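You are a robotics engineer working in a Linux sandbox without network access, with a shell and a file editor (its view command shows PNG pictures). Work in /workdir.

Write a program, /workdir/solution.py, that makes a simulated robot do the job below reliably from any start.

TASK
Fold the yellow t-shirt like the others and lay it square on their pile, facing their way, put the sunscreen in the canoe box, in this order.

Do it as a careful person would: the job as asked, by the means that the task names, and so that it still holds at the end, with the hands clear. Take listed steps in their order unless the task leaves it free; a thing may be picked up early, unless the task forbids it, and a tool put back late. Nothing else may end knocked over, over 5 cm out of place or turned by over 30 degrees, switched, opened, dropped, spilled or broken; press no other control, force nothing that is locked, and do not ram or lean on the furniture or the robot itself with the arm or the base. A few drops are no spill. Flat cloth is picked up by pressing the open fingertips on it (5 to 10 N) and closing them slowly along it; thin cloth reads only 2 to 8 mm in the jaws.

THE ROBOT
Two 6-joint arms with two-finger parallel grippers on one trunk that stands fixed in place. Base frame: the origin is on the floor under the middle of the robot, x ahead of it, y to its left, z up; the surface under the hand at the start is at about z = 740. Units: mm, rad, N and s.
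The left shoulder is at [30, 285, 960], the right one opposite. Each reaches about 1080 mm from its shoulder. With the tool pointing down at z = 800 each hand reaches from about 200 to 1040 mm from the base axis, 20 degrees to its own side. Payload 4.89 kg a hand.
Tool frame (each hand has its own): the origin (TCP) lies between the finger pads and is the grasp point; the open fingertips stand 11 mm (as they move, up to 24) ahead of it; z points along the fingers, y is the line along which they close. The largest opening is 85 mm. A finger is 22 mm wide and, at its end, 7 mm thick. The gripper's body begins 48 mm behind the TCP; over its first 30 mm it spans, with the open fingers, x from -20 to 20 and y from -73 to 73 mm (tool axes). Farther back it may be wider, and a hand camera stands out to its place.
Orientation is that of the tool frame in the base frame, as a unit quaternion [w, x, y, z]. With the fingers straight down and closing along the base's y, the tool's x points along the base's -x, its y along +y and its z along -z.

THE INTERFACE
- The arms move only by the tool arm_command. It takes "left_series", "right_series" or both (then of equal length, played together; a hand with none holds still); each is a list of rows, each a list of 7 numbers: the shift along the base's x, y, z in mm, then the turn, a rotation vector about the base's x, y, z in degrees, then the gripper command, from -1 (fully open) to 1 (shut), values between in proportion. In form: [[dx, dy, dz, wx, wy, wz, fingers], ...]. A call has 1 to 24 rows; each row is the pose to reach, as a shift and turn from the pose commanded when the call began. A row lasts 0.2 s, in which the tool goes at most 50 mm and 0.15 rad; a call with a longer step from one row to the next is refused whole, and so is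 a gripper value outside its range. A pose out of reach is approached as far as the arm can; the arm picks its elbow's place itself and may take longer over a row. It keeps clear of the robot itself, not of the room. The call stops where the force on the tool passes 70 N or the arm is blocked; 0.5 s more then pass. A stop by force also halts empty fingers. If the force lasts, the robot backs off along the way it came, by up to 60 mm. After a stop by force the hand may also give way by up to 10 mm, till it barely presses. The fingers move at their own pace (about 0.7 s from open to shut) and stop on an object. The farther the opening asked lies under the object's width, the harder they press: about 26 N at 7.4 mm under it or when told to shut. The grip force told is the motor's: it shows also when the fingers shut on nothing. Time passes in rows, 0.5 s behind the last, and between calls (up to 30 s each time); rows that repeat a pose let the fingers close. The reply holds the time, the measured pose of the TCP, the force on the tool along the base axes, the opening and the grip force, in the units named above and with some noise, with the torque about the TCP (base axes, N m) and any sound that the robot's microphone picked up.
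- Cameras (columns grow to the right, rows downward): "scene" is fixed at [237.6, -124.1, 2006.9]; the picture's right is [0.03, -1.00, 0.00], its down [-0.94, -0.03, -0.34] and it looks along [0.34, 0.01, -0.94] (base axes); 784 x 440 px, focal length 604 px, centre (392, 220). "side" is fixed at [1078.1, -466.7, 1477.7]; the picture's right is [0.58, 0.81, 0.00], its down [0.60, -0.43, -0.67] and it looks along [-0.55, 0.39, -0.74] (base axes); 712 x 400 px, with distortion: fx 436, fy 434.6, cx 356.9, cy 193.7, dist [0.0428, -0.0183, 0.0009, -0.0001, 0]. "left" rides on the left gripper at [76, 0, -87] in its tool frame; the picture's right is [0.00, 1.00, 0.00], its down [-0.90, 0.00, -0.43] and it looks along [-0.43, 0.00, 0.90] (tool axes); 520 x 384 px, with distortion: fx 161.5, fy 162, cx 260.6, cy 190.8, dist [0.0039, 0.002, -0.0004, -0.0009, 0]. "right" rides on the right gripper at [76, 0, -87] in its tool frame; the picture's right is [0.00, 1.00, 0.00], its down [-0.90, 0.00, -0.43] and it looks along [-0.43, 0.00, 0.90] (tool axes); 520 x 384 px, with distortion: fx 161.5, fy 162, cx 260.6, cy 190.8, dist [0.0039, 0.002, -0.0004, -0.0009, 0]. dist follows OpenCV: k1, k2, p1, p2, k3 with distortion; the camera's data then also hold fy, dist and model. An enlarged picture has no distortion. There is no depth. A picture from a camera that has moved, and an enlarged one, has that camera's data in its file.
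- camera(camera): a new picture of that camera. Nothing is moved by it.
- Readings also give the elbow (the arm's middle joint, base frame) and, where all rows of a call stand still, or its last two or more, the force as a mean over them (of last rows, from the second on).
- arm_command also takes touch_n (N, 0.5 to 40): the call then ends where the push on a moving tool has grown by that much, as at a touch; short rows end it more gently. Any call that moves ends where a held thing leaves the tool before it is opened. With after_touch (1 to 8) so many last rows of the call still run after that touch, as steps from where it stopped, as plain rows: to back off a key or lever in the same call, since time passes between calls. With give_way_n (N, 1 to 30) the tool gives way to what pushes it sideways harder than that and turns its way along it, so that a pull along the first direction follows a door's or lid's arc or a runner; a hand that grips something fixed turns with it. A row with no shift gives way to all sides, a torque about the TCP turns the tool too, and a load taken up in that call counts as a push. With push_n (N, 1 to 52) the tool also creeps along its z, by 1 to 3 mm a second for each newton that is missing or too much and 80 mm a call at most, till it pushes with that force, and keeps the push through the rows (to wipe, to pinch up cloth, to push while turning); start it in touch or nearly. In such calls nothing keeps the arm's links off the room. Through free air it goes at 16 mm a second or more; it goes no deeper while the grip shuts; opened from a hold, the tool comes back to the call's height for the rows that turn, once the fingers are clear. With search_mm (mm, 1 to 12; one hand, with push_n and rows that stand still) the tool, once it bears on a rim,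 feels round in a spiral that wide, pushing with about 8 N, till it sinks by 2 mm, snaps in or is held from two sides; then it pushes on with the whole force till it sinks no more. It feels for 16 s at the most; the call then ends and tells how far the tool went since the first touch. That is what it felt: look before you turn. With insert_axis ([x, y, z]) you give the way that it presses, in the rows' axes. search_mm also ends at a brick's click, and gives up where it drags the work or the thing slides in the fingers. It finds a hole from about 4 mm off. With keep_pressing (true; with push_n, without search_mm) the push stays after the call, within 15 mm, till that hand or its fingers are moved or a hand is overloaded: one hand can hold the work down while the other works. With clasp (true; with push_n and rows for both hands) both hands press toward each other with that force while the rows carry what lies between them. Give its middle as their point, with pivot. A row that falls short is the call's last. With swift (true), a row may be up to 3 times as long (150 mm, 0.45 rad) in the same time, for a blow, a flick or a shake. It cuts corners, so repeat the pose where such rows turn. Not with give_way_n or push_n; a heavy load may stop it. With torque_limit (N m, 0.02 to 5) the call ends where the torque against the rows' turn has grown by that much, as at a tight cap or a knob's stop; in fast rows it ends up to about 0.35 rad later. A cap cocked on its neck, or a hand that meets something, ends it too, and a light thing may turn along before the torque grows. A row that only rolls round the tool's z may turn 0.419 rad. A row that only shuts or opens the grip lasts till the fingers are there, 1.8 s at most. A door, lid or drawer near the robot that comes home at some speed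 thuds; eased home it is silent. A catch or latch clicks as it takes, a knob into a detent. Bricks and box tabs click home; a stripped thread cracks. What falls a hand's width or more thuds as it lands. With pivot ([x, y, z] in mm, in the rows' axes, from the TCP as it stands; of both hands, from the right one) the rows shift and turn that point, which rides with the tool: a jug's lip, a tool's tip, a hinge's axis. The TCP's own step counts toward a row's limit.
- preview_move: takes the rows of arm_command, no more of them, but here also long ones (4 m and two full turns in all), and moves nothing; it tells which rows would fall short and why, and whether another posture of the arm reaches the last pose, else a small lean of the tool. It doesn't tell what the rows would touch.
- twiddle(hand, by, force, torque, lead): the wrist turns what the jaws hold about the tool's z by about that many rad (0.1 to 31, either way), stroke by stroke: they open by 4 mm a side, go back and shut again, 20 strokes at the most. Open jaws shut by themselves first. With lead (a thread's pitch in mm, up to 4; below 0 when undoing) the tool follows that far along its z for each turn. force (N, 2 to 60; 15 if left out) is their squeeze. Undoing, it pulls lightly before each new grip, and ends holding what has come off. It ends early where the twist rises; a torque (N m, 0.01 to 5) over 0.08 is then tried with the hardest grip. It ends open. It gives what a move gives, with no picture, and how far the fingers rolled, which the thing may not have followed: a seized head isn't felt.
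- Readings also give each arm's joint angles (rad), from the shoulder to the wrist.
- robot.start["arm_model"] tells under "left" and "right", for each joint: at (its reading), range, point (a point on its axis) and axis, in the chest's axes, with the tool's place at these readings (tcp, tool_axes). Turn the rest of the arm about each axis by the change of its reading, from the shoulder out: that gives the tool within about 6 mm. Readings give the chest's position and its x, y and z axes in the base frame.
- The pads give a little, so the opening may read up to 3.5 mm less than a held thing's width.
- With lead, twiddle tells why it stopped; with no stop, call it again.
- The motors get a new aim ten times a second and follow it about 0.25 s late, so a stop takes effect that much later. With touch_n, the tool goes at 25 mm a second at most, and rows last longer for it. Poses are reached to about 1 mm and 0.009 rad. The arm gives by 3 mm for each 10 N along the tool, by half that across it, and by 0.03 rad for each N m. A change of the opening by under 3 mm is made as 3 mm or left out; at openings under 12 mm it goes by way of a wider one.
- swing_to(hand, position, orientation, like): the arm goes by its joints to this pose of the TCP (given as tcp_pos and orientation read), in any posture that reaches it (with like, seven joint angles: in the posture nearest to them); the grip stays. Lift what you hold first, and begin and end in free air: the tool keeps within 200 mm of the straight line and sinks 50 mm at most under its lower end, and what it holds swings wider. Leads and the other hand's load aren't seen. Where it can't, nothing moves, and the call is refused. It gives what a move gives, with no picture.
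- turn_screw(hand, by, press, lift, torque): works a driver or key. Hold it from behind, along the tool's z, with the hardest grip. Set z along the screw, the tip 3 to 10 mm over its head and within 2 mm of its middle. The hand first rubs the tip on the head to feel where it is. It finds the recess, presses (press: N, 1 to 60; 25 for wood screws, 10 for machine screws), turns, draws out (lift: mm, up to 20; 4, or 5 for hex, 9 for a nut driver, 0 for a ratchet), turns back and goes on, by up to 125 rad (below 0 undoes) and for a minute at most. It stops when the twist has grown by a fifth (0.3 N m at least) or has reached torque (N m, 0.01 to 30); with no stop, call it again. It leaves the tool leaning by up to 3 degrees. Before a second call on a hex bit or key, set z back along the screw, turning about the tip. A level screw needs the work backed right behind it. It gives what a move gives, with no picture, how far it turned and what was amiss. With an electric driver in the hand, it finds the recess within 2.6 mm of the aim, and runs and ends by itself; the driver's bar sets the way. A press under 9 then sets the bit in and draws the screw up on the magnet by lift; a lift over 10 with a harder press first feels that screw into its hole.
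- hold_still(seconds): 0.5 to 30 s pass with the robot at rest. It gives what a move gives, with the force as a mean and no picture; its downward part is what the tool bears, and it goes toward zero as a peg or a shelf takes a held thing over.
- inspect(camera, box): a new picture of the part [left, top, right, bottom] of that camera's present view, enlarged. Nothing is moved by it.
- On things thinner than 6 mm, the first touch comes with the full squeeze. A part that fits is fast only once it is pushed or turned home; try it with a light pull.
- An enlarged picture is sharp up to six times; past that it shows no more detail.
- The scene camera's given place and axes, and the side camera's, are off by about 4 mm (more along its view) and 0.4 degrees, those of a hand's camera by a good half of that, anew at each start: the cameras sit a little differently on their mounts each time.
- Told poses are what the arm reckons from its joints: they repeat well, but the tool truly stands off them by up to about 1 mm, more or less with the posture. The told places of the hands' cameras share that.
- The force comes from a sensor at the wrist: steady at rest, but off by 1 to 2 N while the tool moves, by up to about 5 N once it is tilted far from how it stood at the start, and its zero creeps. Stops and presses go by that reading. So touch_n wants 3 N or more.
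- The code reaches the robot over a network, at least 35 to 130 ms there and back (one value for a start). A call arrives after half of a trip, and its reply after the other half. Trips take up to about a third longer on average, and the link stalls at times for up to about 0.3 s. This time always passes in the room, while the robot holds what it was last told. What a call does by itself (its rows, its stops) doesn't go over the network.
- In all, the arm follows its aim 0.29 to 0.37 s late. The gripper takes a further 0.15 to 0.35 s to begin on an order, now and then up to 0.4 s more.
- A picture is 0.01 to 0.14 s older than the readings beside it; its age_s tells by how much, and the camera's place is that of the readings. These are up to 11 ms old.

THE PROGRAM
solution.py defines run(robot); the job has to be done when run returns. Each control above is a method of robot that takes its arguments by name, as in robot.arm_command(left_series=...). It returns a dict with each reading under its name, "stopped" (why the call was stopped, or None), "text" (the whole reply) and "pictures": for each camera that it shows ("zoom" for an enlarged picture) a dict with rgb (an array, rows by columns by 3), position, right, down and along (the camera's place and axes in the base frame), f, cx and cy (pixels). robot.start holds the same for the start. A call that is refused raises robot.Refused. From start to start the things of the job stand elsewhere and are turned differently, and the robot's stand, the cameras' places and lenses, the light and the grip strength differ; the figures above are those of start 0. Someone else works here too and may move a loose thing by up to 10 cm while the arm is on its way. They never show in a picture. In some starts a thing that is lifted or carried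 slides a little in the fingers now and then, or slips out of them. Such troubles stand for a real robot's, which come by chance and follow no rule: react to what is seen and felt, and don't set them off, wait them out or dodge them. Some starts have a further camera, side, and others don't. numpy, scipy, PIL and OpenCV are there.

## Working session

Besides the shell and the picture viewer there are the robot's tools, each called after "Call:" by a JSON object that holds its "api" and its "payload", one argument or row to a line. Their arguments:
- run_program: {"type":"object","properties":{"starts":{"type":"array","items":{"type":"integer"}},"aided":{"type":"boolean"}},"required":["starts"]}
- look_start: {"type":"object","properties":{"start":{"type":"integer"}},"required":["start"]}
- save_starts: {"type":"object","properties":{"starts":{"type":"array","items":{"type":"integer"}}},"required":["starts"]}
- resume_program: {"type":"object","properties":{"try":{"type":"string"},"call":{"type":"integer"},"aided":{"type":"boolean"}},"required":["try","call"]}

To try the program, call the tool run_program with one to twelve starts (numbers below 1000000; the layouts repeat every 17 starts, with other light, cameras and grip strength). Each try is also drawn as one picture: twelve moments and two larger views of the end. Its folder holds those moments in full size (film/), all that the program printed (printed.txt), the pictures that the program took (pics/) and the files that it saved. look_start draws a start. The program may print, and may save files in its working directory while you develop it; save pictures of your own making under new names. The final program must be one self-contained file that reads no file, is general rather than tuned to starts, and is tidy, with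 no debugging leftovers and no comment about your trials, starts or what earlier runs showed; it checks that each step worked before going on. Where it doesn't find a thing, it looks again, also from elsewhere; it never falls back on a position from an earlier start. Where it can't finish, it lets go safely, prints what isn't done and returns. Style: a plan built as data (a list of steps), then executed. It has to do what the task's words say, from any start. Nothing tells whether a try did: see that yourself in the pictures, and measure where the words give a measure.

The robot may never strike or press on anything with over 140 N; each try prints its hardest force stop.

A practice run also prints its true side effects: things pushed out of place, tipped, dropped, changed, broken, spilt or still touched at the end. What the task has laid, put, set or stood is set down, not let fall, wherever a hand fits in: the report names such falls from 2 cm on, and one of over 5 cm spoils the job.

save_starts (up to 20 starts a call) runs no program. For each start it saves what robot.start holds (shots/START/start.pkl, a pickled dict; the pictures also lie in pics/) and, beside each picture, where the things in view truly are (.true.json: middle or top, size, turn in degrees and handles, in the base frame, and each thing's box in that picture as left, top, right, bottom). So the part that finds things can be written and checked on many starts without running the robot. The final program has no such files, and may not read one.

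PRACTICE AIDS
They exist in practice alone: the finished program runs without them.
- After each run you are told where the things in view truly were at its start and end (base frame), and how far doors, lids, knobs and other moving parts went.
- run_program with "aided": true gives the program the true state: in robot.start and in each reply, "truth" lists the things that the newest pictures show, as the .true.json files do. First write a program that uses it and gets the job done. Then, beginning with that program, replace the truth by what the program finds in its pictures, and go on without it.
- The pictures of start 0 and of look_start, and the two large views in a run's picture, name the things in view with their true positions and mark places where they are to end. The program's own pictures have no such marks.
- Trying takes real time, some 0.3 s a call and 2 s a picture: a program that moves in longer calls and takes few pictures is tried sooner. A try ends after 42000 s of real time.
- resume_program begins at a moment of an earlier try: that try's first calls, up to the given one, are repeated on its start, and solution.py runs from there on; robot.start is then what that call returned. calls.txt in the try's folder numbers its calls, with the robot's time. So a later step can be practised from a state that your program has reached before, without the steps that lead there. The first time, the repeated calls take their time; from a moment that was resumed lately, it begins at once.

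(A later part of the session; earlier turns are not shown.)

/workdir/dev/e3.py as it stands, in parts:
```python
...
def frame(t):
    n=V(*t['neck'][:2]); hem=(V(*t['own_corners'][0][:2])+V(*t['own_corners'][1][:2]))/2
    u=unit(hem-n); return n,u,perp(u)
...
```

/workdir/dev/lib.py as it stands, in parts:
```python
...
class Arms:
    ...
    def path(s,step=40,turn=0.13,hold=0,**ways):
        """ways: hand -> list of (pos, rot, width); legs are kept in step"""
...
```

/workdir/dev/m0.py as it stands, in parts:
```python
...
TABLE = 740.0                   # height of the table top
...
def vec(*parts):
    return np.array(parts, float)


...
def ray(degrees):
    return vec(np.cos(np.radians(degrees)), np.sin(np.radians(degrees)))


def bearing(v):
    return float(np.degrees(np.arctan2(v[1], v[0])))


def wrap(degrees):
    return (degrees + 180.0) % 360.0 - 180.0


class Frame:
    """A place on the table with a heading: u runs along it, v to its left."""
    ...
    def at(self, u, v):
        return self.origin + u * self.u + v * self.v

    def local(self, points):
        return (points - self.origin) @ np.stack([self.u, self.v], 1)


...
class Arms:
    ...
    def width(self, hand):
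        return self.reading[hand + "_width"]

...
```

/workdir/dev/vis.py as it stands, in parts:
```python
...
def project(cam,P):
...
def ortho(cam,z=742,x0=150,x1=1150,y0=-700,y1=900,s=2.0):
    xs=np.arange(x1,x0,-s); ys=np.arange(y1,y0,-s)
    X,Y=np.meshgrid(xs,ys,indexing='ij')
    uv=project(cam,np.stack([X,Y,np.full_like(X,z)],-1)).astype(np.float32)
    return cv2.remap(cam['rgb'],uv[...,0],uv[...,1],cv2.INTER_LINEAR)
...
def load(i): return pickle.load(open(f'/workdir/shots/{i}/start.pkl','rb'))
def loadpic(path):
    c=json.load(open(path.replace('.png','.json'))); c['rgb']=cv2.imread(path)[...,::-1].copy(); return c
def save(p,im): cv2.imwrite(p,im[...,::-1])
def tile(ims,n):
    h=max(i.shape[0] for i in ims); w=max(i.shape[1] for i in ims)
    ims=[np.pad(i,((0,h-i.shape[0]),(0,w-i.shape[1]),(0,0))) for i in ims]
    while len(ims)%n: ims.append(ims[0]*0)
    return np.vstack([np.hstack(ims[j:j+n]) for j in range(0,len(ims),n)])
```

View /tmp/a.png

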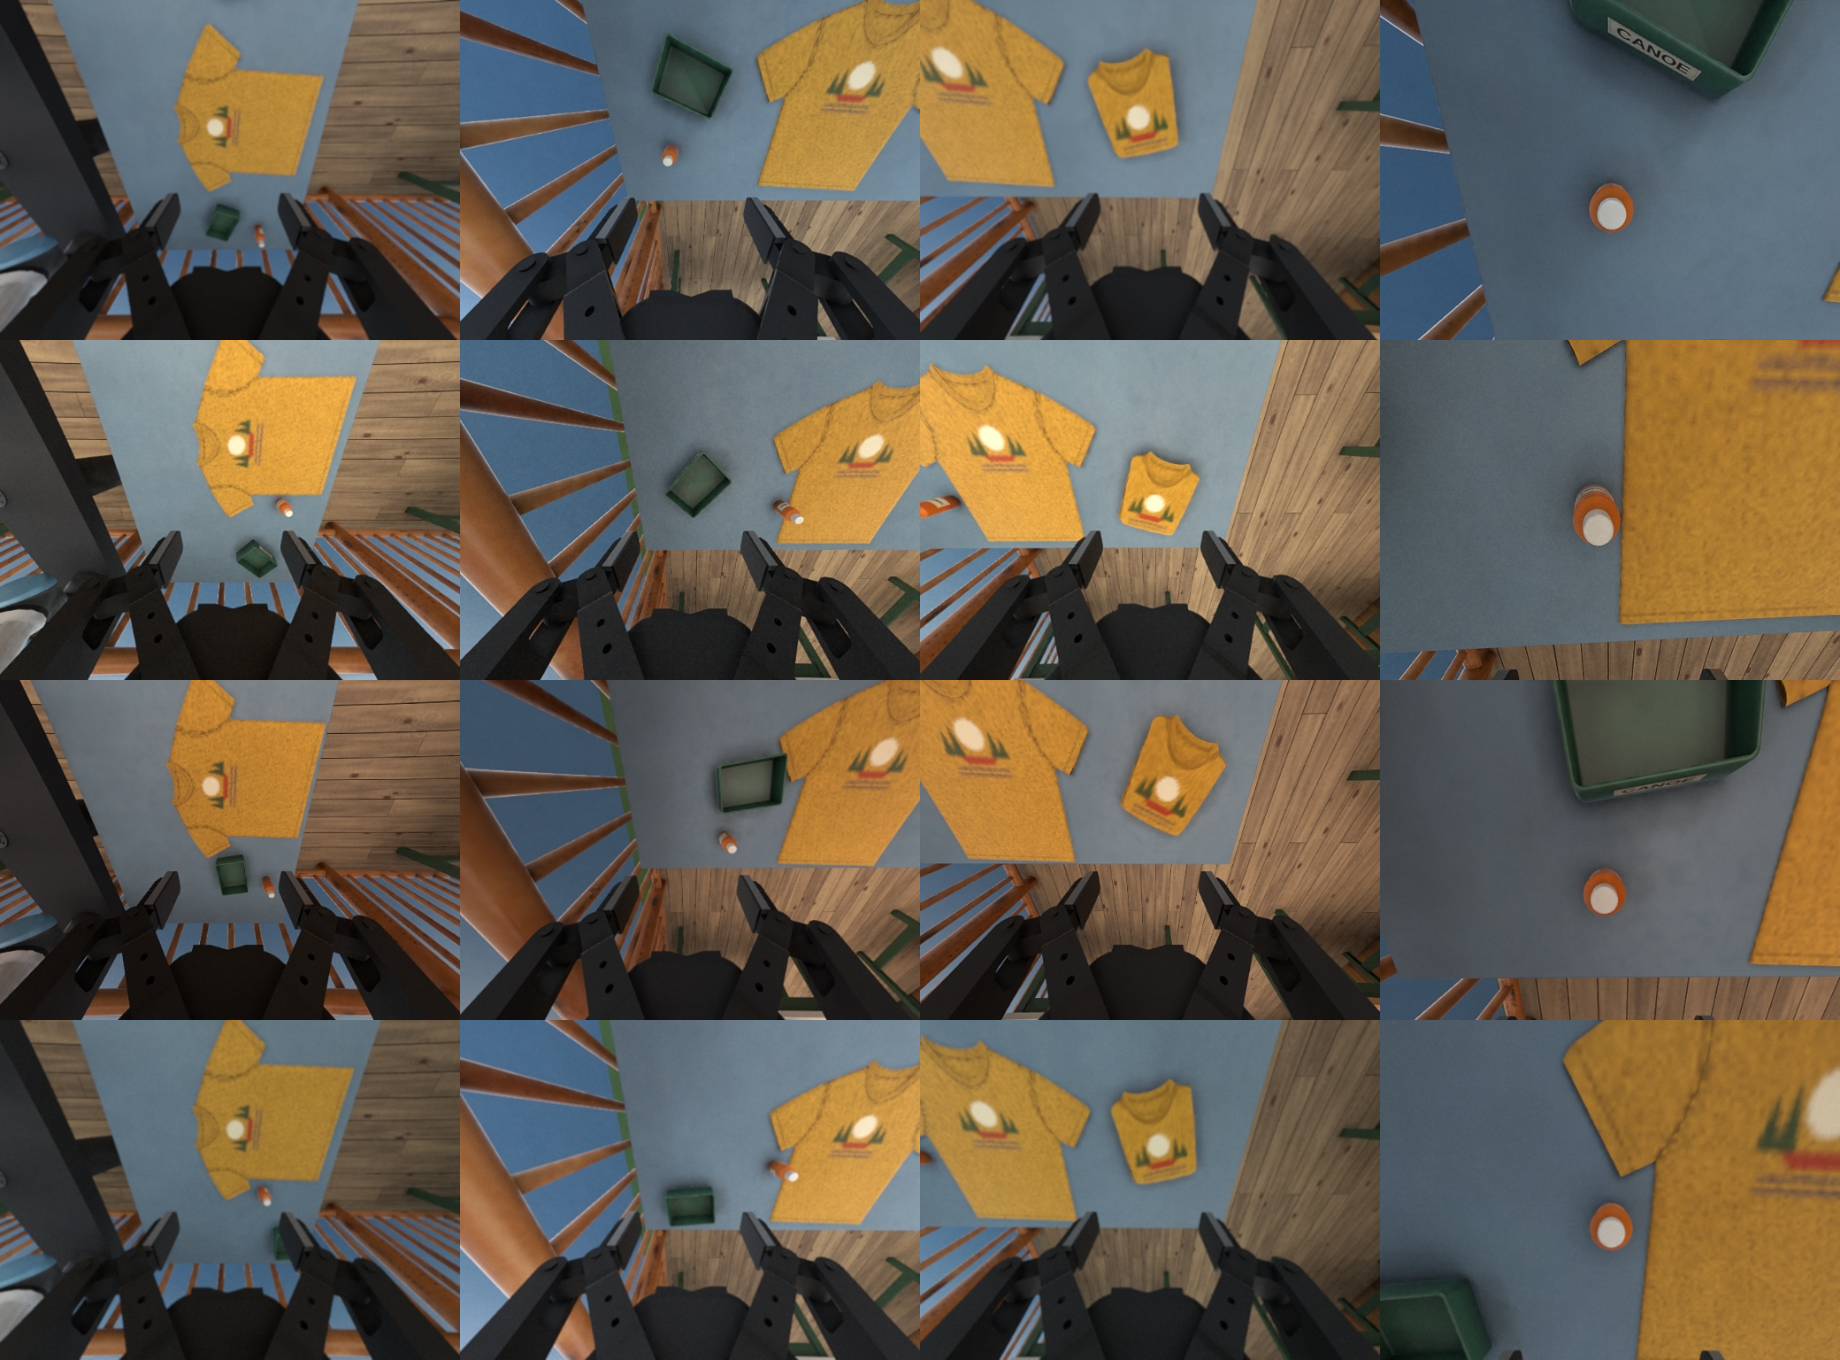

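```bash
cd /workdir; python3 - <<'E'
import sys,glob,json
sys.path.insert(0,'dev')
from vis import *
L=json.load(open('dev/layouts.json'))
def col(cam,P,r=1):
    u,v=np.round(project(cam,P)).astype(int); p=cam['rgb'][max(0,v-r):v+r+1,max(0,u-r):u+r+1].reshape(-1,3)
    if not len(p): return None
    m=np.median(p,0).astype(np.float32)/255; h=cv2.cvtColor(m[None,None],cv2.COLOR_RGB2HSV)[0,0]; return '%3d/%.2f/%.2f'%tuple(h)
for i in range(17):
    l=L[str(i)]; fs=[f for f in sorted(glob.glob(l['dir']+'/pics/*.png')) if '/000_' not in f]
    a=loadpic(fs[0]); b=loadpic(fs[-2]); c=loadpic(fs[-1]); s=l['shirt']['centre']; o=l['bottle']['centre']; x=l['box']['centre']
    im=ortho(a,740,0,1300,80,120,1.0); hsv=cv2.cvtColor(im.astype(np.float32)/255,cv2.COLOR_RGB2HSV); 
    t=((hsv[...,0]>170)&(hsv[...,0]<260)&(hsv[...,2]>.27)&(hsv[...,1]>.1)).mean(1)>.5; xs=1300-np.nonzero(t)[0]
    print(i,'edges',xs.min(),xs.max(),'neck',l['shirt']['neck'][0],'| table',col(a,[380,100,740]),'shirt',col(a,[s[0]+120,s[1],742]),'floor',col(a,[1200,100,740],4),'| table',col(b,[o[0],o[1]-70,740]),'bottle',col(b,[o[0]-16,o[1],815]),'cap',col(b,[o[0],o[1],838]),'boxfloor',col(c,[x[0],x[1],744]))
E
```

```text
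0 edges 241 993 neck 509.0 | table 208/0.25/0.53 shirt  37/0.68/0.70 floor  30/0.33/0.46 | table 207/0.28/0.39 bottle  24/0.79/0.57 cap  59/0.03/0.69 boxfloor 151/0.28/0.27
1 edges 281 1042 neck 554.0 | table 205/0.23/0.53 shirt  37/0.70/0.74 floor  28/0.36/0.44 | table 204/0.25/0.43 bottle  22/0.78/0.60 cap  43/0.08/0.75 boxfloor 139/0.28/0.25
2 edges 192 939 neck 420.0 | table 198/0.16/0.50 shirt  36/0.73/0.75 floor  30/0.41/0.44 | table 190/0.12/0.38 bottle  22/0.84/0.63 cap  36/0.20/0.78 boxfloor 108/0.24/0.32
3 edges 194 950 neck 478.0 | table 199/0.22/0.51 shirt  38/0.71/0.71 floor  31/0.35/0.44 | table 202/0.15/0.41 bottle  22/0.83/0.67 cap  31/0.18/0.80 boxfloor 111/0.22/0.25
4 edges 191 949 neck 474.0 | table 206/0.26/0.54 shirt  37/0.68/0.71 floor  27/0.32/0.43 | table 207/0.30/0.41 bottle  24/0.80/0.58 cap 139/0.02/0.70 boxfloor 152/0.28/0.34
5 edges 247 543 neck 558.0 | table 198/0.15/0.43 shirt  35/0.73/0.71 floor  31/0.44/0.40 | table 196/0.16/0.36 bottle  23/0.84/0.58 cap  38/0.16/0.70 boxfloor 123/0.25/0.25
6 edges 291 1040 neck 579.0 | table 198/0.15/0.60 shirt  36/0.71/0.91 floor  30/0.38/0.56 | table 201/0.16/0.42 bottle  23/0.86/0.60 cap  35/0.15/0.72 boxfloor 120/0.19/0.29
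7 edges 239 990 neck 508.0 | table 189/0.15/0.50 shirt  37/0.74/0.74 floor  32/0.41/0.51 | table 179/0.15/0.34 bottle  25/0.86/0.55 cap  49/0.16/0.67 boxfloor 120/0.25/0.28
8 edges 188 944 neck 456.0 | table 207/0.30/0.54 shirt  38/0.68/0.68 floor  29/0.29/0.41 | table 204/0.23/0.37 bottle  23/0.82/0.53 cap  38/0.08/0.66 boxfloor 138/0.28/0.23
9 edges 291 1037 neck 579.0 | table 202/0.16/0.65 shirt  36/0.70/0.96 floor  29/0.39/0.62 | table 199/0.25/0.40 bottle  23/0.76/0.58 cap  70/0.06/0.69 boxfloor 137/0.25/0.31
10 edges 195 474 neck 498.0 | table 208/0.13/0.46 shirt  34/0.75/0.70 floor  26/0.42/0.46 | table 210/0.11/0.36 bottle  17/0.60/0.49 cap  25/0.19/0.74 boxfloor 111/0.21/0.26
11 edges 198 942 neck 479.0 | table 200/0.20/0.57 shirt  37/0.70/0.84 floor  31/0.37/0.49 | table 205/0.26/0.42 bottle  23/0.76/0.53 cap  59/0.05/0.69 boxfloor 144/0.30/0.29
12 edges 234 992 neck 549.0 | table 208/0.23/0.55 shirt  36/0.69/0.76 floor  28/0.34/0.45 | table 204/0.27/0.46 bottle  23/0.79/0.62 cap  59/0.03/0.77 boxfloor 149/0.28/0.31
13 edges 292 1044 neck 518.0 | table 195/0.19/0.57 shirt  40/0.67/0.83 floor  35/0.36/0.55 | table 200/0.20/0.47 bottle  24/0.81/0.73 cap  40/0.11/0.85 boxfloor 128/0.23/0.35
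14 edges 190 941 neck 418.0 | table 198/0.18/0.64 shirt  38/0.69/0.89 floor  34/0.37/0.55 | table 195/0.20/0.48 bottle  24/0.80/0.71 cap  40/0.12/0.82 boxfloor 127/0.23/0.29
15 edges 290 1046 neck 575.0 | table 206/0.26/0.51 shirt  38/0.69/0.63 floor  33/0.33/0.35 | table 206/0.25/0.42 bottle  23/0.82/0.60 cap  37/0.09/0.72 boxfloor 134/0.25/0.26
16 edges 187 943 neck 431.0 | table 191/0.19/0.54 shirt  38/0.72/0.78 floor  34/0.37/0.48 | table 185/0.13/0.37 bottle  23/0.83/0.59 cap  41/0.19/0.73 boxfloor 110/0.25/0.28
```

```bash
cd /workdir; python3 - <<'E'
import sys,glob,json
sys.path.insert(0,'dev')
from vis import *
from scipy.spatial.transform import Rotation as Rot
for i in list(range(17))+[17,20,34,37,51,54,68,71]:
    s=load(i); o=[]
    for h in ('left','right'):
        c=s['pictures'][h]; w,x,y,z=s[h+'_orientation']; R=Rot.from_quat([x,y,z,w])
        o+=[np.round(R.inv().apply(np.array(c['position'])-s[h+'_tcp_pos'])),np.round(R.inv().apply(c['along']),2),c['f'],c['cx'],c['cy'],c['rgb'].shape[:2]]
    if i in (0,1,2,3,17,37,71): print(i,*o,list(s['pictures']))
print([k for k in c], c.get('dist'))
E
```

```text
0 [ 76.   0. -87.] [-0.43  0.    0.9 ] 161.5 260.6 190.8 (384, 520) [ 75.   2. -87.] [-0.43  0.    0.9 ] 161.5 260.6 190.8 (384, 520) ['scene', 'right', 'left', 'side']
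1 [ 75.  -0. -87.] [-0.43  0.    0.9 ] 161.5 260.6 190.8 (384, 520) [ 76.   1. -87.] [-0.43  0.    0.9 ] 161.5 260.6 190.8 (384, 520) ['scene', 'right', 'left', 'side']
2 [ 75.  -0. -87.] [-0.43  0.    0.9 ] 161.5 260.6 190.8 (384, 520) [ 75.   1. -87.] [-0.43 -0.    0.9 ] 161.5 260.6 190.8 (384, 520) ['scene', 'right', 'left', 'side']
3 [ 76.   0. -87.] [-0.43  0.    0.9 ] 161.5 260.6 190.8 (384, 520) [ 75.   1. -87.] [-0.43  0.    0.9 ] 161.5 260.6 190.8 (384, 520) ['scene', 'right', 'left', 'side']
17 [ 76.  -0. -87.] [-0.43 -0.    0.9 ] 161.5 260.6 190.8 (384, 520) [ 75.   1. -87.] [-0.43  0.    0.9 ] 161.5 260.6 190.8 (384, 520) ['scene', 'right', 'left', 'side']
37 [ 76.  -0. -87.] [-0.43 -0.    0.9 ] 161.5 260.6 190.8 (384, 520) [ 75.   1. -87.] [-0.43  0.    0.9 ] 161.5 260.6 190.8 (384, 520) ['scene', 'right', 'left', 'side']
71 [ 76.  -0. -87.] [-0.43  0.    0.9 ] 161.5 260.6 190.8 (384, 520) [ 75.   1. -87.] [-0.43  0.    0.9 ] 161.5 260.6 190.8 (384, 520) ['scene', 'right', 'left', 'side']
['position', 'right', 'down', 'along', 'f', 'cx', 'cy', 'fy', 'dist', 'model', 'age_s', 'rgb'] [ 0.0039  0.002  -0.0004 -0.0009  0.    ]
```

```bash
cd /workdir; cat > dev/m1.py <<'E'


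# ---------------------------------------------------------------- pictures

CLEAR_ROWS = 215                # a hand camera's rows that the fingers leave free


def project(picture, points):
    """Pixels of base-frame points."""
    offset = points - np.asarray(picture["position"])
    depth = np.maximum(offset @ np.asarray(picture["along"]), 1.0)
    x, y = (offset @ np.asarray(picture[axis]) / depth for axis in ("right", "down"))
    if picture.get("dist") is not None:
        k1, k2, p1, p2 = picture["dist"][:4]
        r2 = np.minimum(x * x + y * y, 9.0)
        gain = 1 + k1 * r2 + k2 * r2 * r2
        x, y = (x * gain + 2 * p1 * x * y + p2 * (r2 + 2 * x * x),
                y * gain + 2 * p2 * x * y + p1 * (r2 + 2 * y * y))
    return np.stack([picture["f"] * x + picture["cx"],
                     picture.get("fy", picture["f"]) * y + picture["cy"]], -1)


class Blob:
    """A patch of one colour: its outline on the table and whether the view cuts it off."""

    def __init__(self, outline, cut):
        self.outline, self.cut = outline, cut
        moments = cv2.moments(outline.astype(np.float32))
        self.area = moments["m00"]
        self.middle = vec(moments["m10"], moments["m01"]) / self.area

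    def farthest(self, direction):
        return self.outline[np.argmax(self.outline @ direction)]

    def depth_of(self, point):
        """How far a point lies inside the outline (below 0: outside)."""
        return cv2.pointPolygonTest(self.outline.astype(np.float32), tuple(map(float, point)), True)


class TopView:
    """A picture redrawn as seen from straight above, true at one height over the table.
    Colours are told relative to the table's, which takes out the camera's colour cast."""

    def __init__(self, picture, middle, radius, height):
        self.picture, self.height = picture, height
        self.scale = max(0.5, radius / 400)
        self.corner = np.asarray(middle, float) - radius
        steps = np.arange(0, 2 * radius, self.scale)
        x, y = np.meshgrid(self.corner[0] + steps, self.corner[1] + steps)
        pixels = project(picture, np.dstack([x, y, np.full_like(x, TABLE + height)])).astype(np.float32)
        image = picture["rgb"].astype(np.float32)
        self.seen = ((pixels >= 1) & (pixels <= vec(*image.shape[1::-1]) - 2)).all(-1)
        image = cv2.GaussianBlur(image, (0, 0), 0.7)
        self.rgb = cv2.remap(image, pixels[..., 0], pixels[..., 1], cv2.INTER_LINEAR) + 4
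        red, _, blue = self.rgb.transpose(2, 0, 1)
        cool = self.seen & (blue > 0.97 * red) & (blue < 1.7 * red) & (blue > 65)
        self.table = np.median(self.rgb[cool], 0) if cool.sum() > 200 else vec(100, 114, 125)
        shade = np.log(self.rgb / self.table)
        self.redness, self.yellowness = shade[..., 0] - shade[..., 1], shade[..., 1] - shade[..., 2]
        self.light = shade.mean(-1)

    def mask(self, colour):
        r, y, light = self.redness, self.yellowness, self.light
        return self.seen & {
            "table": lambda: (abs(r) < 0.12) & (abs(y) < 0.12) & (light > -0.55),
            "yellow": lambda: (y > 0.55) & (r > 0.15) & (r < 0.28 + 0.36 * y),
            "orange": lambda: (y > 0.45) & (r > 0.28 + 0.38 * y),
            "white": lambda: (light > 0.35) & (abs(r - 0.15) < 0.2) & (abs(y - 0.15) < 0.22),
            "green": lambda: (y - r > 0.15) & (r < 0.08) & (light < -0.1),
        }[colour]()

    def blobs(self, *colours, least=100.0, gap=2.0):
        """The patches of these colours, the largest first."""
        mask = np.any([self.mask(colour) for colour in colours], 0).astype(np.uint8)
        disc = cv2.getStructuringElement(cv2.MORPH_ELLIPSE, (2 * int(np.ceil(gap / self.scale)) + 1,) * 2)
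        mask = cv2.morphologyEx(mask, cv2.MORPH_OPEN, np.ones((3, 3), np.uint8))
        mask = cv2.morphologyEx(mask, cv2.MORPH_CLOSE, disc)
        inner = cv2.erode(self.seen.astype(np.uint8), np.ones((5, 5), np.uint8), borderValue=0)
        found = []
        for contour in cv2.findContours(mask, cv2.RETR_EXTERNAL, cv2.CHAIN_APPROX_NONE)[0]:
            if cv2.contourArea(contour) * self.scale ** 2 >= least:
                cells = contour[:, 0]
                found.append(Blob(self.corner + cells * self.scale, not inner[cells[:, 1], cells[:, 0]].all()))
        return sorted(found, key=lambda blob: -blob.area)
E
cat > dev/vt.py <<'E'
import sys,glob,json
sys.path.insert(0,'/workdir/dev')
import vis
exec(open('/workdir/dev/m0.py').read()); exec(open('/workdir/dev/m1.py').read())
L=json.load(open('/workdir/dev/layouts.json'))
def pics(i): return [vis.loadpic(f) for f in sorted(glob.glob('/workdir/'+L[str(i)]['dir']+'/pics/*.png')) if '/000_' not in f]
def crop(p):
    p=dict(p)
    if 'dist' in p: p['rgb']=p['rgb'][:CLEAR_ROWS]
    return p
def paint(t):
    im=np.clip(t.rgb,0,255).astype(np.uint8)//3
    for c,col in dict(table=(60,80,160),yellow=(255,255,0),orange=(255,0,0),white=(255,255,255),green=(0,200,0)).items(): im[t.mask(c)]=col
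    return im
def up(im): return np.ascontiguousarray(im.transpose(1,0,2)[::-1,::-1])
E
python3 - <<'E'
exec(open('dev/vt.py').read())
ims=[]
for i in range(17):
    P=pics(i); t=TopView(crop(P[6]),(720,-150),480,0); ims.append(cv2.resize(up(paint(t)),(320,320),interpolation=cv2.INTER_AREA))
for i in (0,2,5,7,10,13,16):
    P=pics(i); t=TopView(crop(P[-1]),L[str(i)]['box']['centre'][:2],150,50); ims.append(cv2.resize(up(paint(t)),(320,320),interpolation=cv2.INTER_AREA))
vis.save('/tmp/a.png',vis.tile(ims,6))
E
```

```text
(no output)
```

View /tmp/a.png

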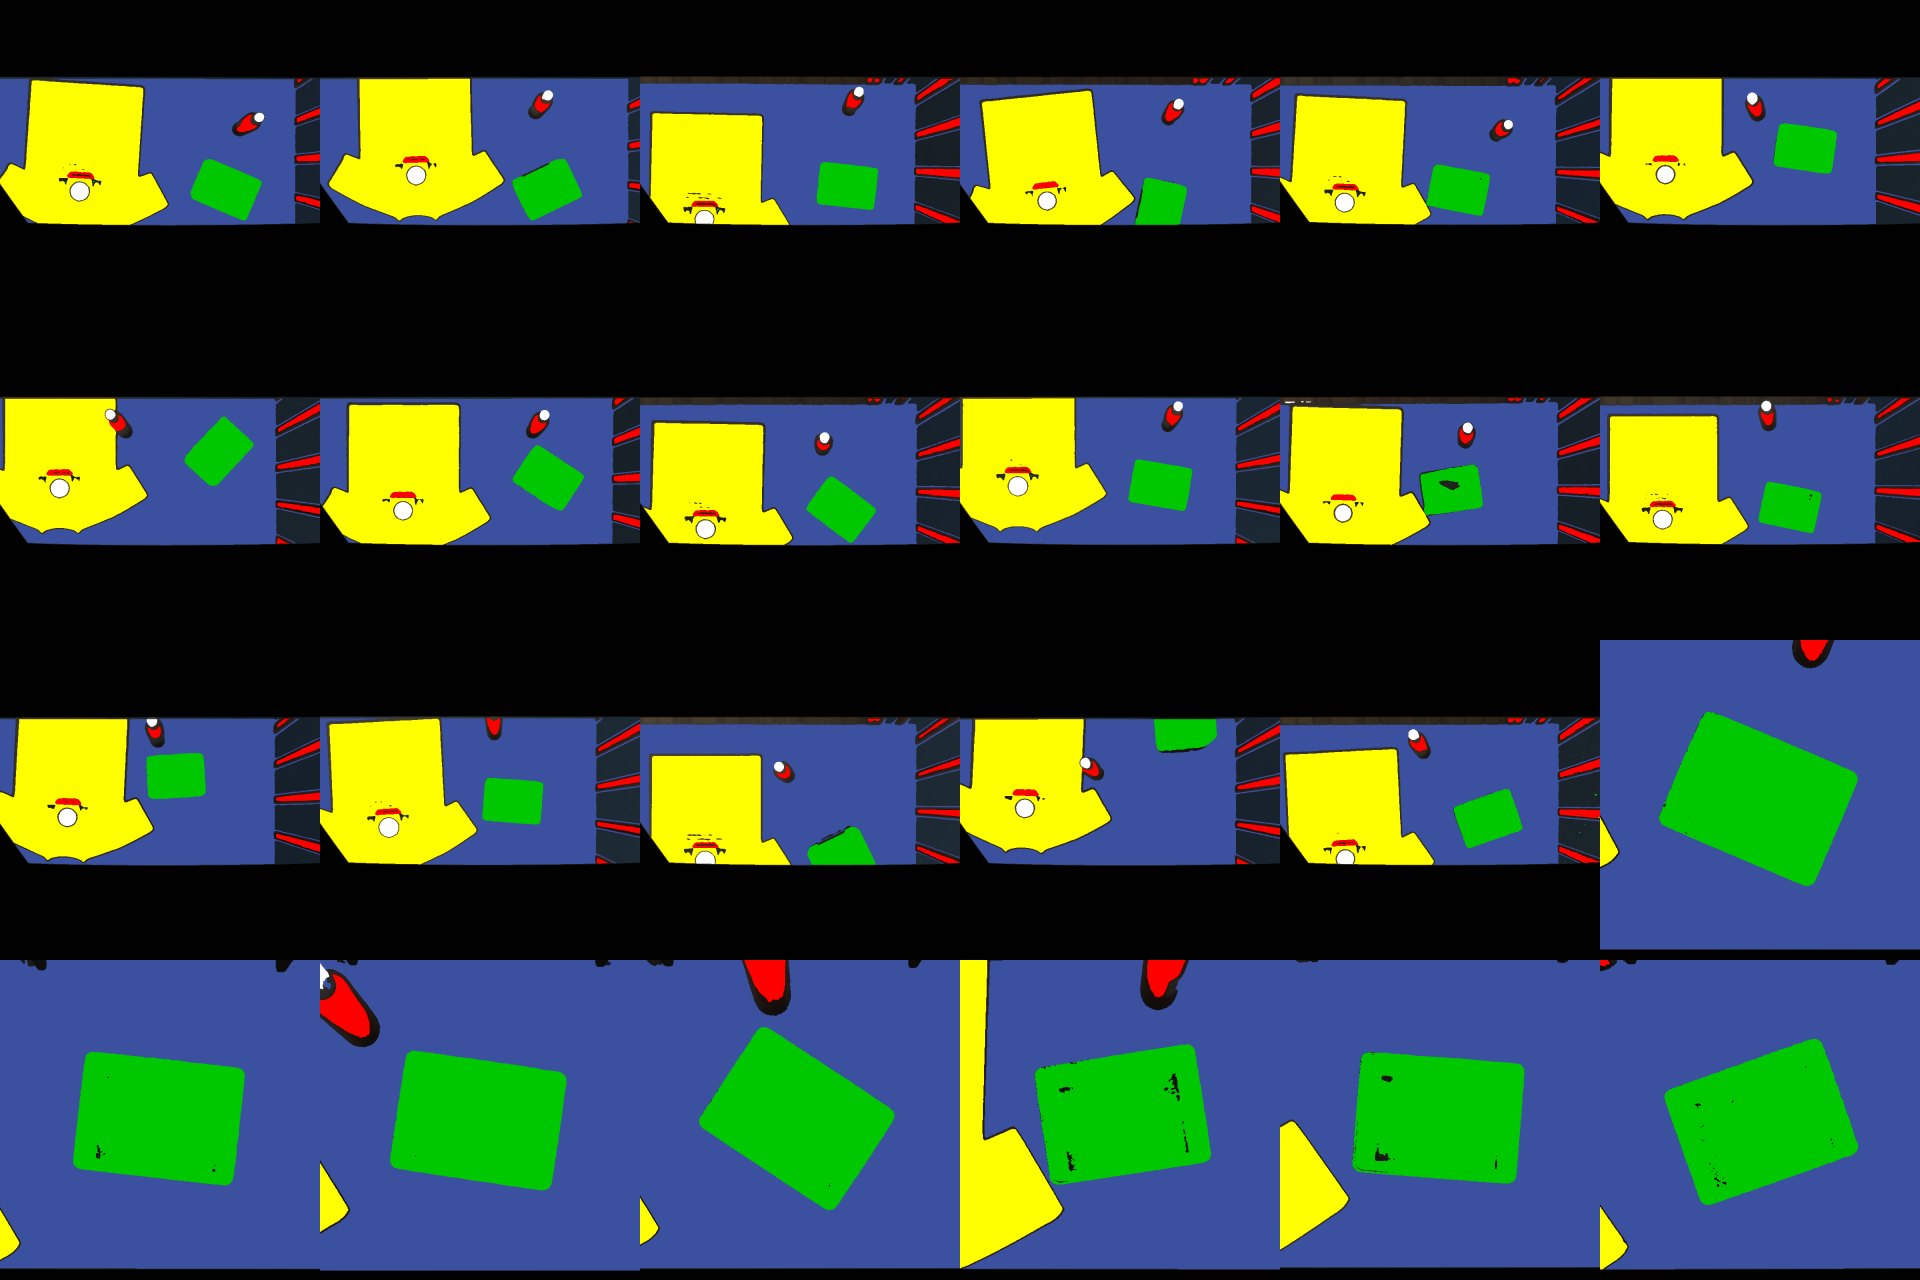

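```bash
cd /workdir; cat >> dev/m1.py <<'E'


class Block:
    """A roughly rectangular patch: a frame at its middle, its length and its width."""

    def __init__(self, blob, heading):
        self.blob = blob
        for _ in range(3):
            u, v = Frame(blob.middle, heading).local(blob.outline).T
            sides = abs(u - (u.max() + u.min()) / 2) < 0.36 * np.ptp(u)
            left, right = (np.polyfit(u[sides & (s * v > 0)], v[sides & (s * v > 0)], 1) for s in (1, -1))
            heading += np.degrees(np.arctan((left[0] + right[0]) / 2))
        self.length, self.width = np.ptp(u), left[1] - right[1]
        middle = Frame(blob.middle, heading).at((u.max() + u.min()) / 2, (left[1] + right[1]) / 2)
        self.frame = Frame(middle, heading)


def squareness(blob):
    """The heading, within 45 degrees of straight ahead, of the least rectangle round a patch."""
    return (cv2.minAreaRect(blob.outline.astype(np.float32))[2] + 45) % 90 - 45


class OpenShirt:
    """A t-shirt lying open: a frame from the collar's top toward the hem, and its measures."""

    def __init__(self, blob):
        self.blob = blob
        points, tree = blob.outline[::6], cKDTree(blob.outline)

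        def lopsidedness(heading):
            across = ray(heading + 90)
            return tree.query(points - 2 * np.outer((points - blob.middle) @ across, across))[0].mean()

        rough = Frame(blob.middle, min(range(-90, 90), key=lopsidedness))
        self.lopsided = lopsidedness(rough.heading)
        tips = [blob.farthest(s * rough.v) for s in (1, -1)]
        if rough.local(np.mean(tips, 0))[0] > 0:
            rough, tips = Frame(blob.middle, rough.heading + 180), tips[::-1]
        hem = [blob.farthest(rough.u + s * rough.v) for s in (1, -1)]
        axis = Frame(np.mean(hem, 0), bearing(hem[0] - hem[1] + tips[0] - tips[1]) - 90)
        u, v = axis.local(blob.outline).T
        self.length = -u.min()
        self.frame = Frame(axis.at(u.min(), 0), axis.heading)
        self.half_hem = np.linalg.norm(hem[0] - hem[1]) / 2
        self.half_span = np.linalg.norm(tips[0] - tips[1]) / 2
        self.tip_u = self.frame.local(np.mean(tips, 0))[0]

    def shoulder_u(self, offset):
        """How far below the collar's top the shoulders lie, this far from the middle."""
        u, v = self.frame.local(self.blob.outline).T
        return np.mean([u[abs(v - s * offset) < 2].min() for s in (1, -1)])


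def level_seen_twice(pictures, middle, radius=50):
    """The height over the table at which two pictures of a patterned top agree."""
    x, y = np.meshgrid(*(np.arange(m - radius, m + radius, 2.0) for m in middle))

    def agreement(height):
        patches = []
        for picture in pictures:
            pixels = project(picture, np.dstack([x, y, np.full_like(x, TABLE + height)])).astype(np.float32)
            patches.append(cv2.remap(picture["rgb"], pixels[..., 0], pixels[..., 1], cv2.INTER_LINEAR))
        return cv2.matchTemplate(*patches, cv2.TM_CCOEFF_NORMED)[0, 0]

    return float(max(range(0, 150), key=agreement))
E
sed -i 's/^from scipy.spatial.transform import Rotation/from scipy.spatial import cKDTree\nfrom scipy.spatial.transform import Rotation/' dev/m0.py
python3 - <<'E'
exec(open('dev/vt.py').read())
ims=[]
for i in range(17):
    P=pics(i); l=L[str(i)]; o=[]
    t=TopView(P[1],(700,110),400,2); b=t.blobs('yellow')[0]; S=OpenShirt(b)
    n=vec(*l['shirt']['neck'][:2]); h=np.mean(l['shirt']['own_corners'][:2],0)[:2]; T=Frame(n,bearing(h-n))
    o.append('shirt cut%d d%s hd%.1f L%.0f hem%.0f span%.0f tip%.0f sh%.0f lop%.1f'%(b.cut,np.round(T.local(S.frame.origin)),wrap(S.frame.heading-T.heading),S.length,S.half_hem,S.half_span,S.tip_u,S.shoulder_u(101),S.lopsided))
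    T=Frame(l['pile']['centre'][:2],l['pile']['yaw']-90)
    t=TopView(P[-3],T.origin,190,42); b=[b for b in t.blobs('yellow') if b.depth_of(T.origin)>0][0]; B=Block(b,squareness(b))
    o.append('| pile cut%d d%s hd%.1f %.0fx%.0f lev%.0f'%(b.cut,np.round(T.local(B.frame.origin)),wrap(B.frame.heading-T.heading),B.length,B.width,level_seen_twice([P[1] if 0 else P[5],P[-3]],T.origin)))
    print(i,*o)
    if i in (0,4,10,14):
        im=np.clip(t.rgb,0,255).astype(np.uint8); cv2.polylines(im,[((np.array([T.at(a*114.5,c*94.5) for a,c in((1,1),(1,-1),(-1,-1),(-1,1))])-t.corner)/t.scale).astype(np.int32)],True,(255,0,255))
        cv2.polylines(im,[((b.outline-t.corner)/t.scale).astype(np.int32)],True,(0,255,255)); ims.append(up(im)[100:-100,100:-100])
vis.save('/tmp/a.png',vis.tile(ims,4))
E
```

```text
0 shirt cut0 d[-13.   1.] hd-0.2 L444 hem162 span256 tip110 sh24 lop1.0 | pile cut0 d[ 1. -2.] hd0.7 210x170 lev31
1 shirt cut1 d[-18.  -9.] hd2.1 L449 hem163 span252 tip126 sh24 lop1.5 | pile cut0 d[-6. -2.] hd1.3 215x174 lev39
2 shirt cut1 d[-15.  16.] hd-1.9 L444 hem164 span250 tip122 sh25 lop1.1 | pile cut0 d[-1. -2.] hd0.5 210x170 lev37
3 shirt cut0 d[-10.   1.] hd0.3 L448 hem165 span259 tip112 sh24 lop1.2 | pile cut0 d[-1.  3.] hd0.9 213x173 lev38
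4 shirt cut1 d[-14.  10.] hd-1.6 L450 hem166 span254 tip123 sh25 lop1.3 | pile cut0 d[ 2. -1.] hd1.0 214x173 lev38
5 shirt cut1 d[-11.  -2.] hd0.7 L446 hem163 span254 tip105 sh23 lop0.7 | pile cut0 d[-1.  1.] hd1.0 211x171 lev34
6 shirt cut1 d[-14.  -7.] hd1.4 L446 hem163 span245 tip101 sh25 lop1.9 | pile cut0 d[-2. -1.] hd1.2 210x170 lev29
7 shirt cut0 d[-16.   0.] hd-0.1 L447 hem164 span258 tip111 sh24 lop0.8 | pile cut0 d[ 0. -3.] hd1.1 212x171 lev37
8 shirt cut1 d[-16.   6.] hd-0.6 L445 hem164 span255 tip116 sh24 lop0.6 | pile cut0 d[-1. -3.] hd0.7 211x171 lev31
9 shirt cut1 d[-13.  -9.] hd1.1 L442 hem161 span247 tip101 sh23 lop1.4 | pile cut0 d[ 3. -2.] hd0.5 207x168 lev31
10 shirt cut1 d[-16.  21.] hd-2.5 L448 hem164 span248 tip131 sh26 lop2.2 | pile cut0 d[-0. -2.] hd1.2 210x171 lev35
11 shirt cut1 d[-12.  -7.] hd1.0 L443 hem164 span245 tip101 sh25 lop1.6 | pile cut0 d[-0. -2.] hd0.4 207x168 lev31
12 shirt cut1 d[-17.   5.] hd-0.7 L449 hem164 span257 tip117 sh25 lop1.0 | pile cut0 d[ 1. -3.] hd1.0 213x173 lev39
13 shirt cut0 d[-10.  -5.] hd0.1 L444 hem163 span256 tip111 sh24 lop0.7 | pile cut0 d[ 4. -0.] hd0.5 209x170 lev37
14 shirt cut1 d[-12.  -1.] hd0.6 L443 hem162 span253 tip105 sh24 lop0.7 | pile cut0 d[-2. -0.] hd0.7 209x169 lev32
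15 shirt cut1 d[-14.  14.] hd-1.8 L447 hem164 span252 tip123 sh26 lop1.1 | pile cut0 d[-2. -2.] hd0.6 211x171 lev37
16 shirt cut1 d[-16.  -0.] hd0.4 L447 hem165 span256 tip108 sh25 lop1.0 | pile cut0 d[-1. -2.] hd1.0 213x172 lev42
```

View /tmp/a.png

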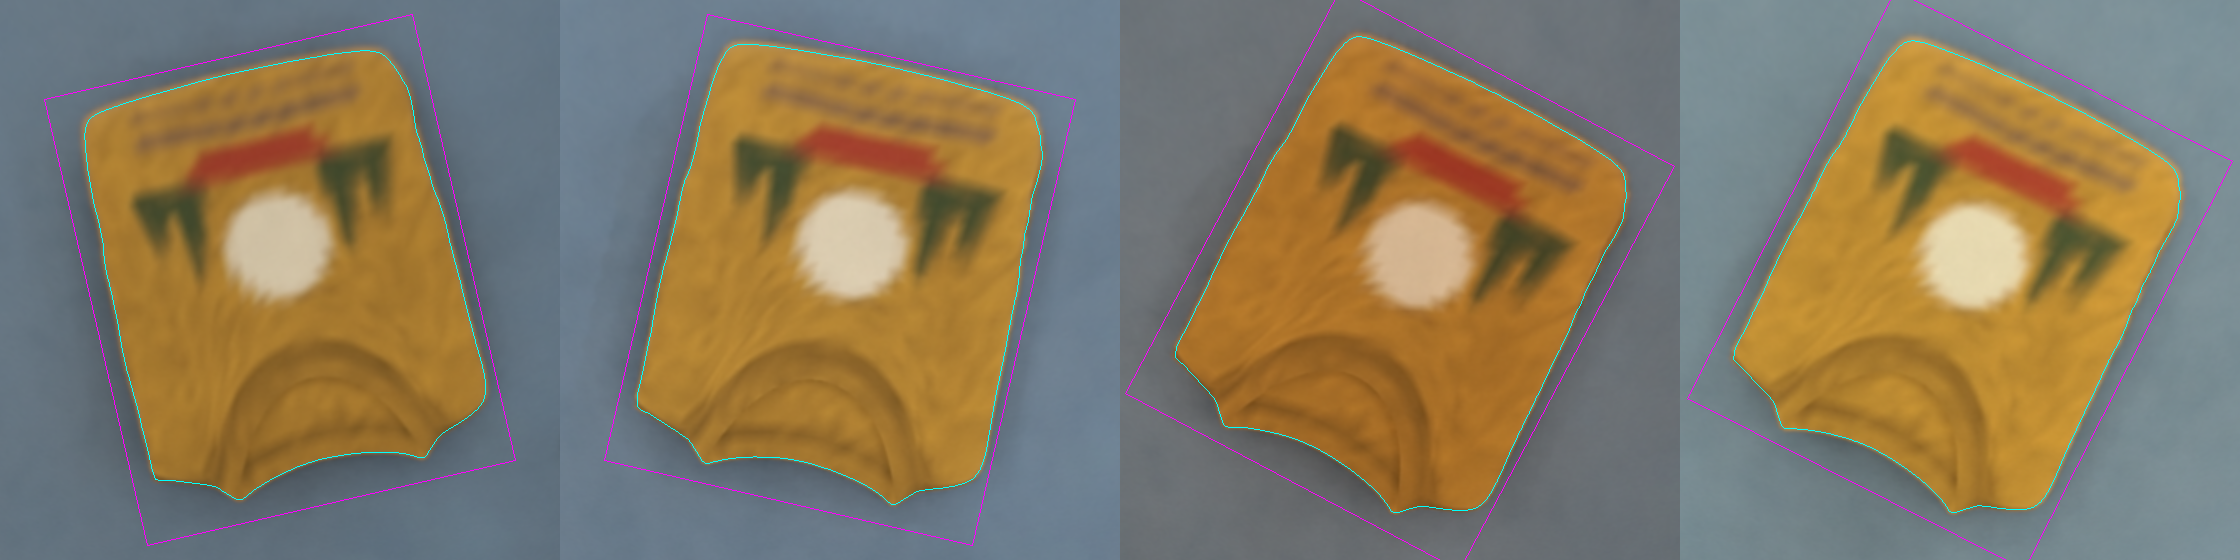

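```bash
cd /workdir; ls; ls dev; wc -l dev/*.py
```

```text
__pycache__
dev
pics
runs
shots
solution.py
start0
e1.py
e2.py
e3.py
e4.py
f1.py
f2.py
fake.py
kin.py
layouts.json
lib.py
m0.py
m1.py
orth.py
p1.py
p2.py
s1.py
sheet.py
vis.py
vt.py
   23 dev/e1.py
   40 dev/e2.py
  103 dev/e3.py
   97 dev/e4.py
   34 dev/f1.py
   52 dev/f2.py
   41 dev/fake.py
   35 dev/kin.py
  114 dev/lib.py
  174 dev/m0.py
  149 dev/m1.py
   15 dev/orth.py
   22 dev/p1.py
    7 dev/p2.py
   18 dev/s1.py
   12 dev/sheet.py
   33 dev/vis.py
   15 dev/vt.py
  984 total
```

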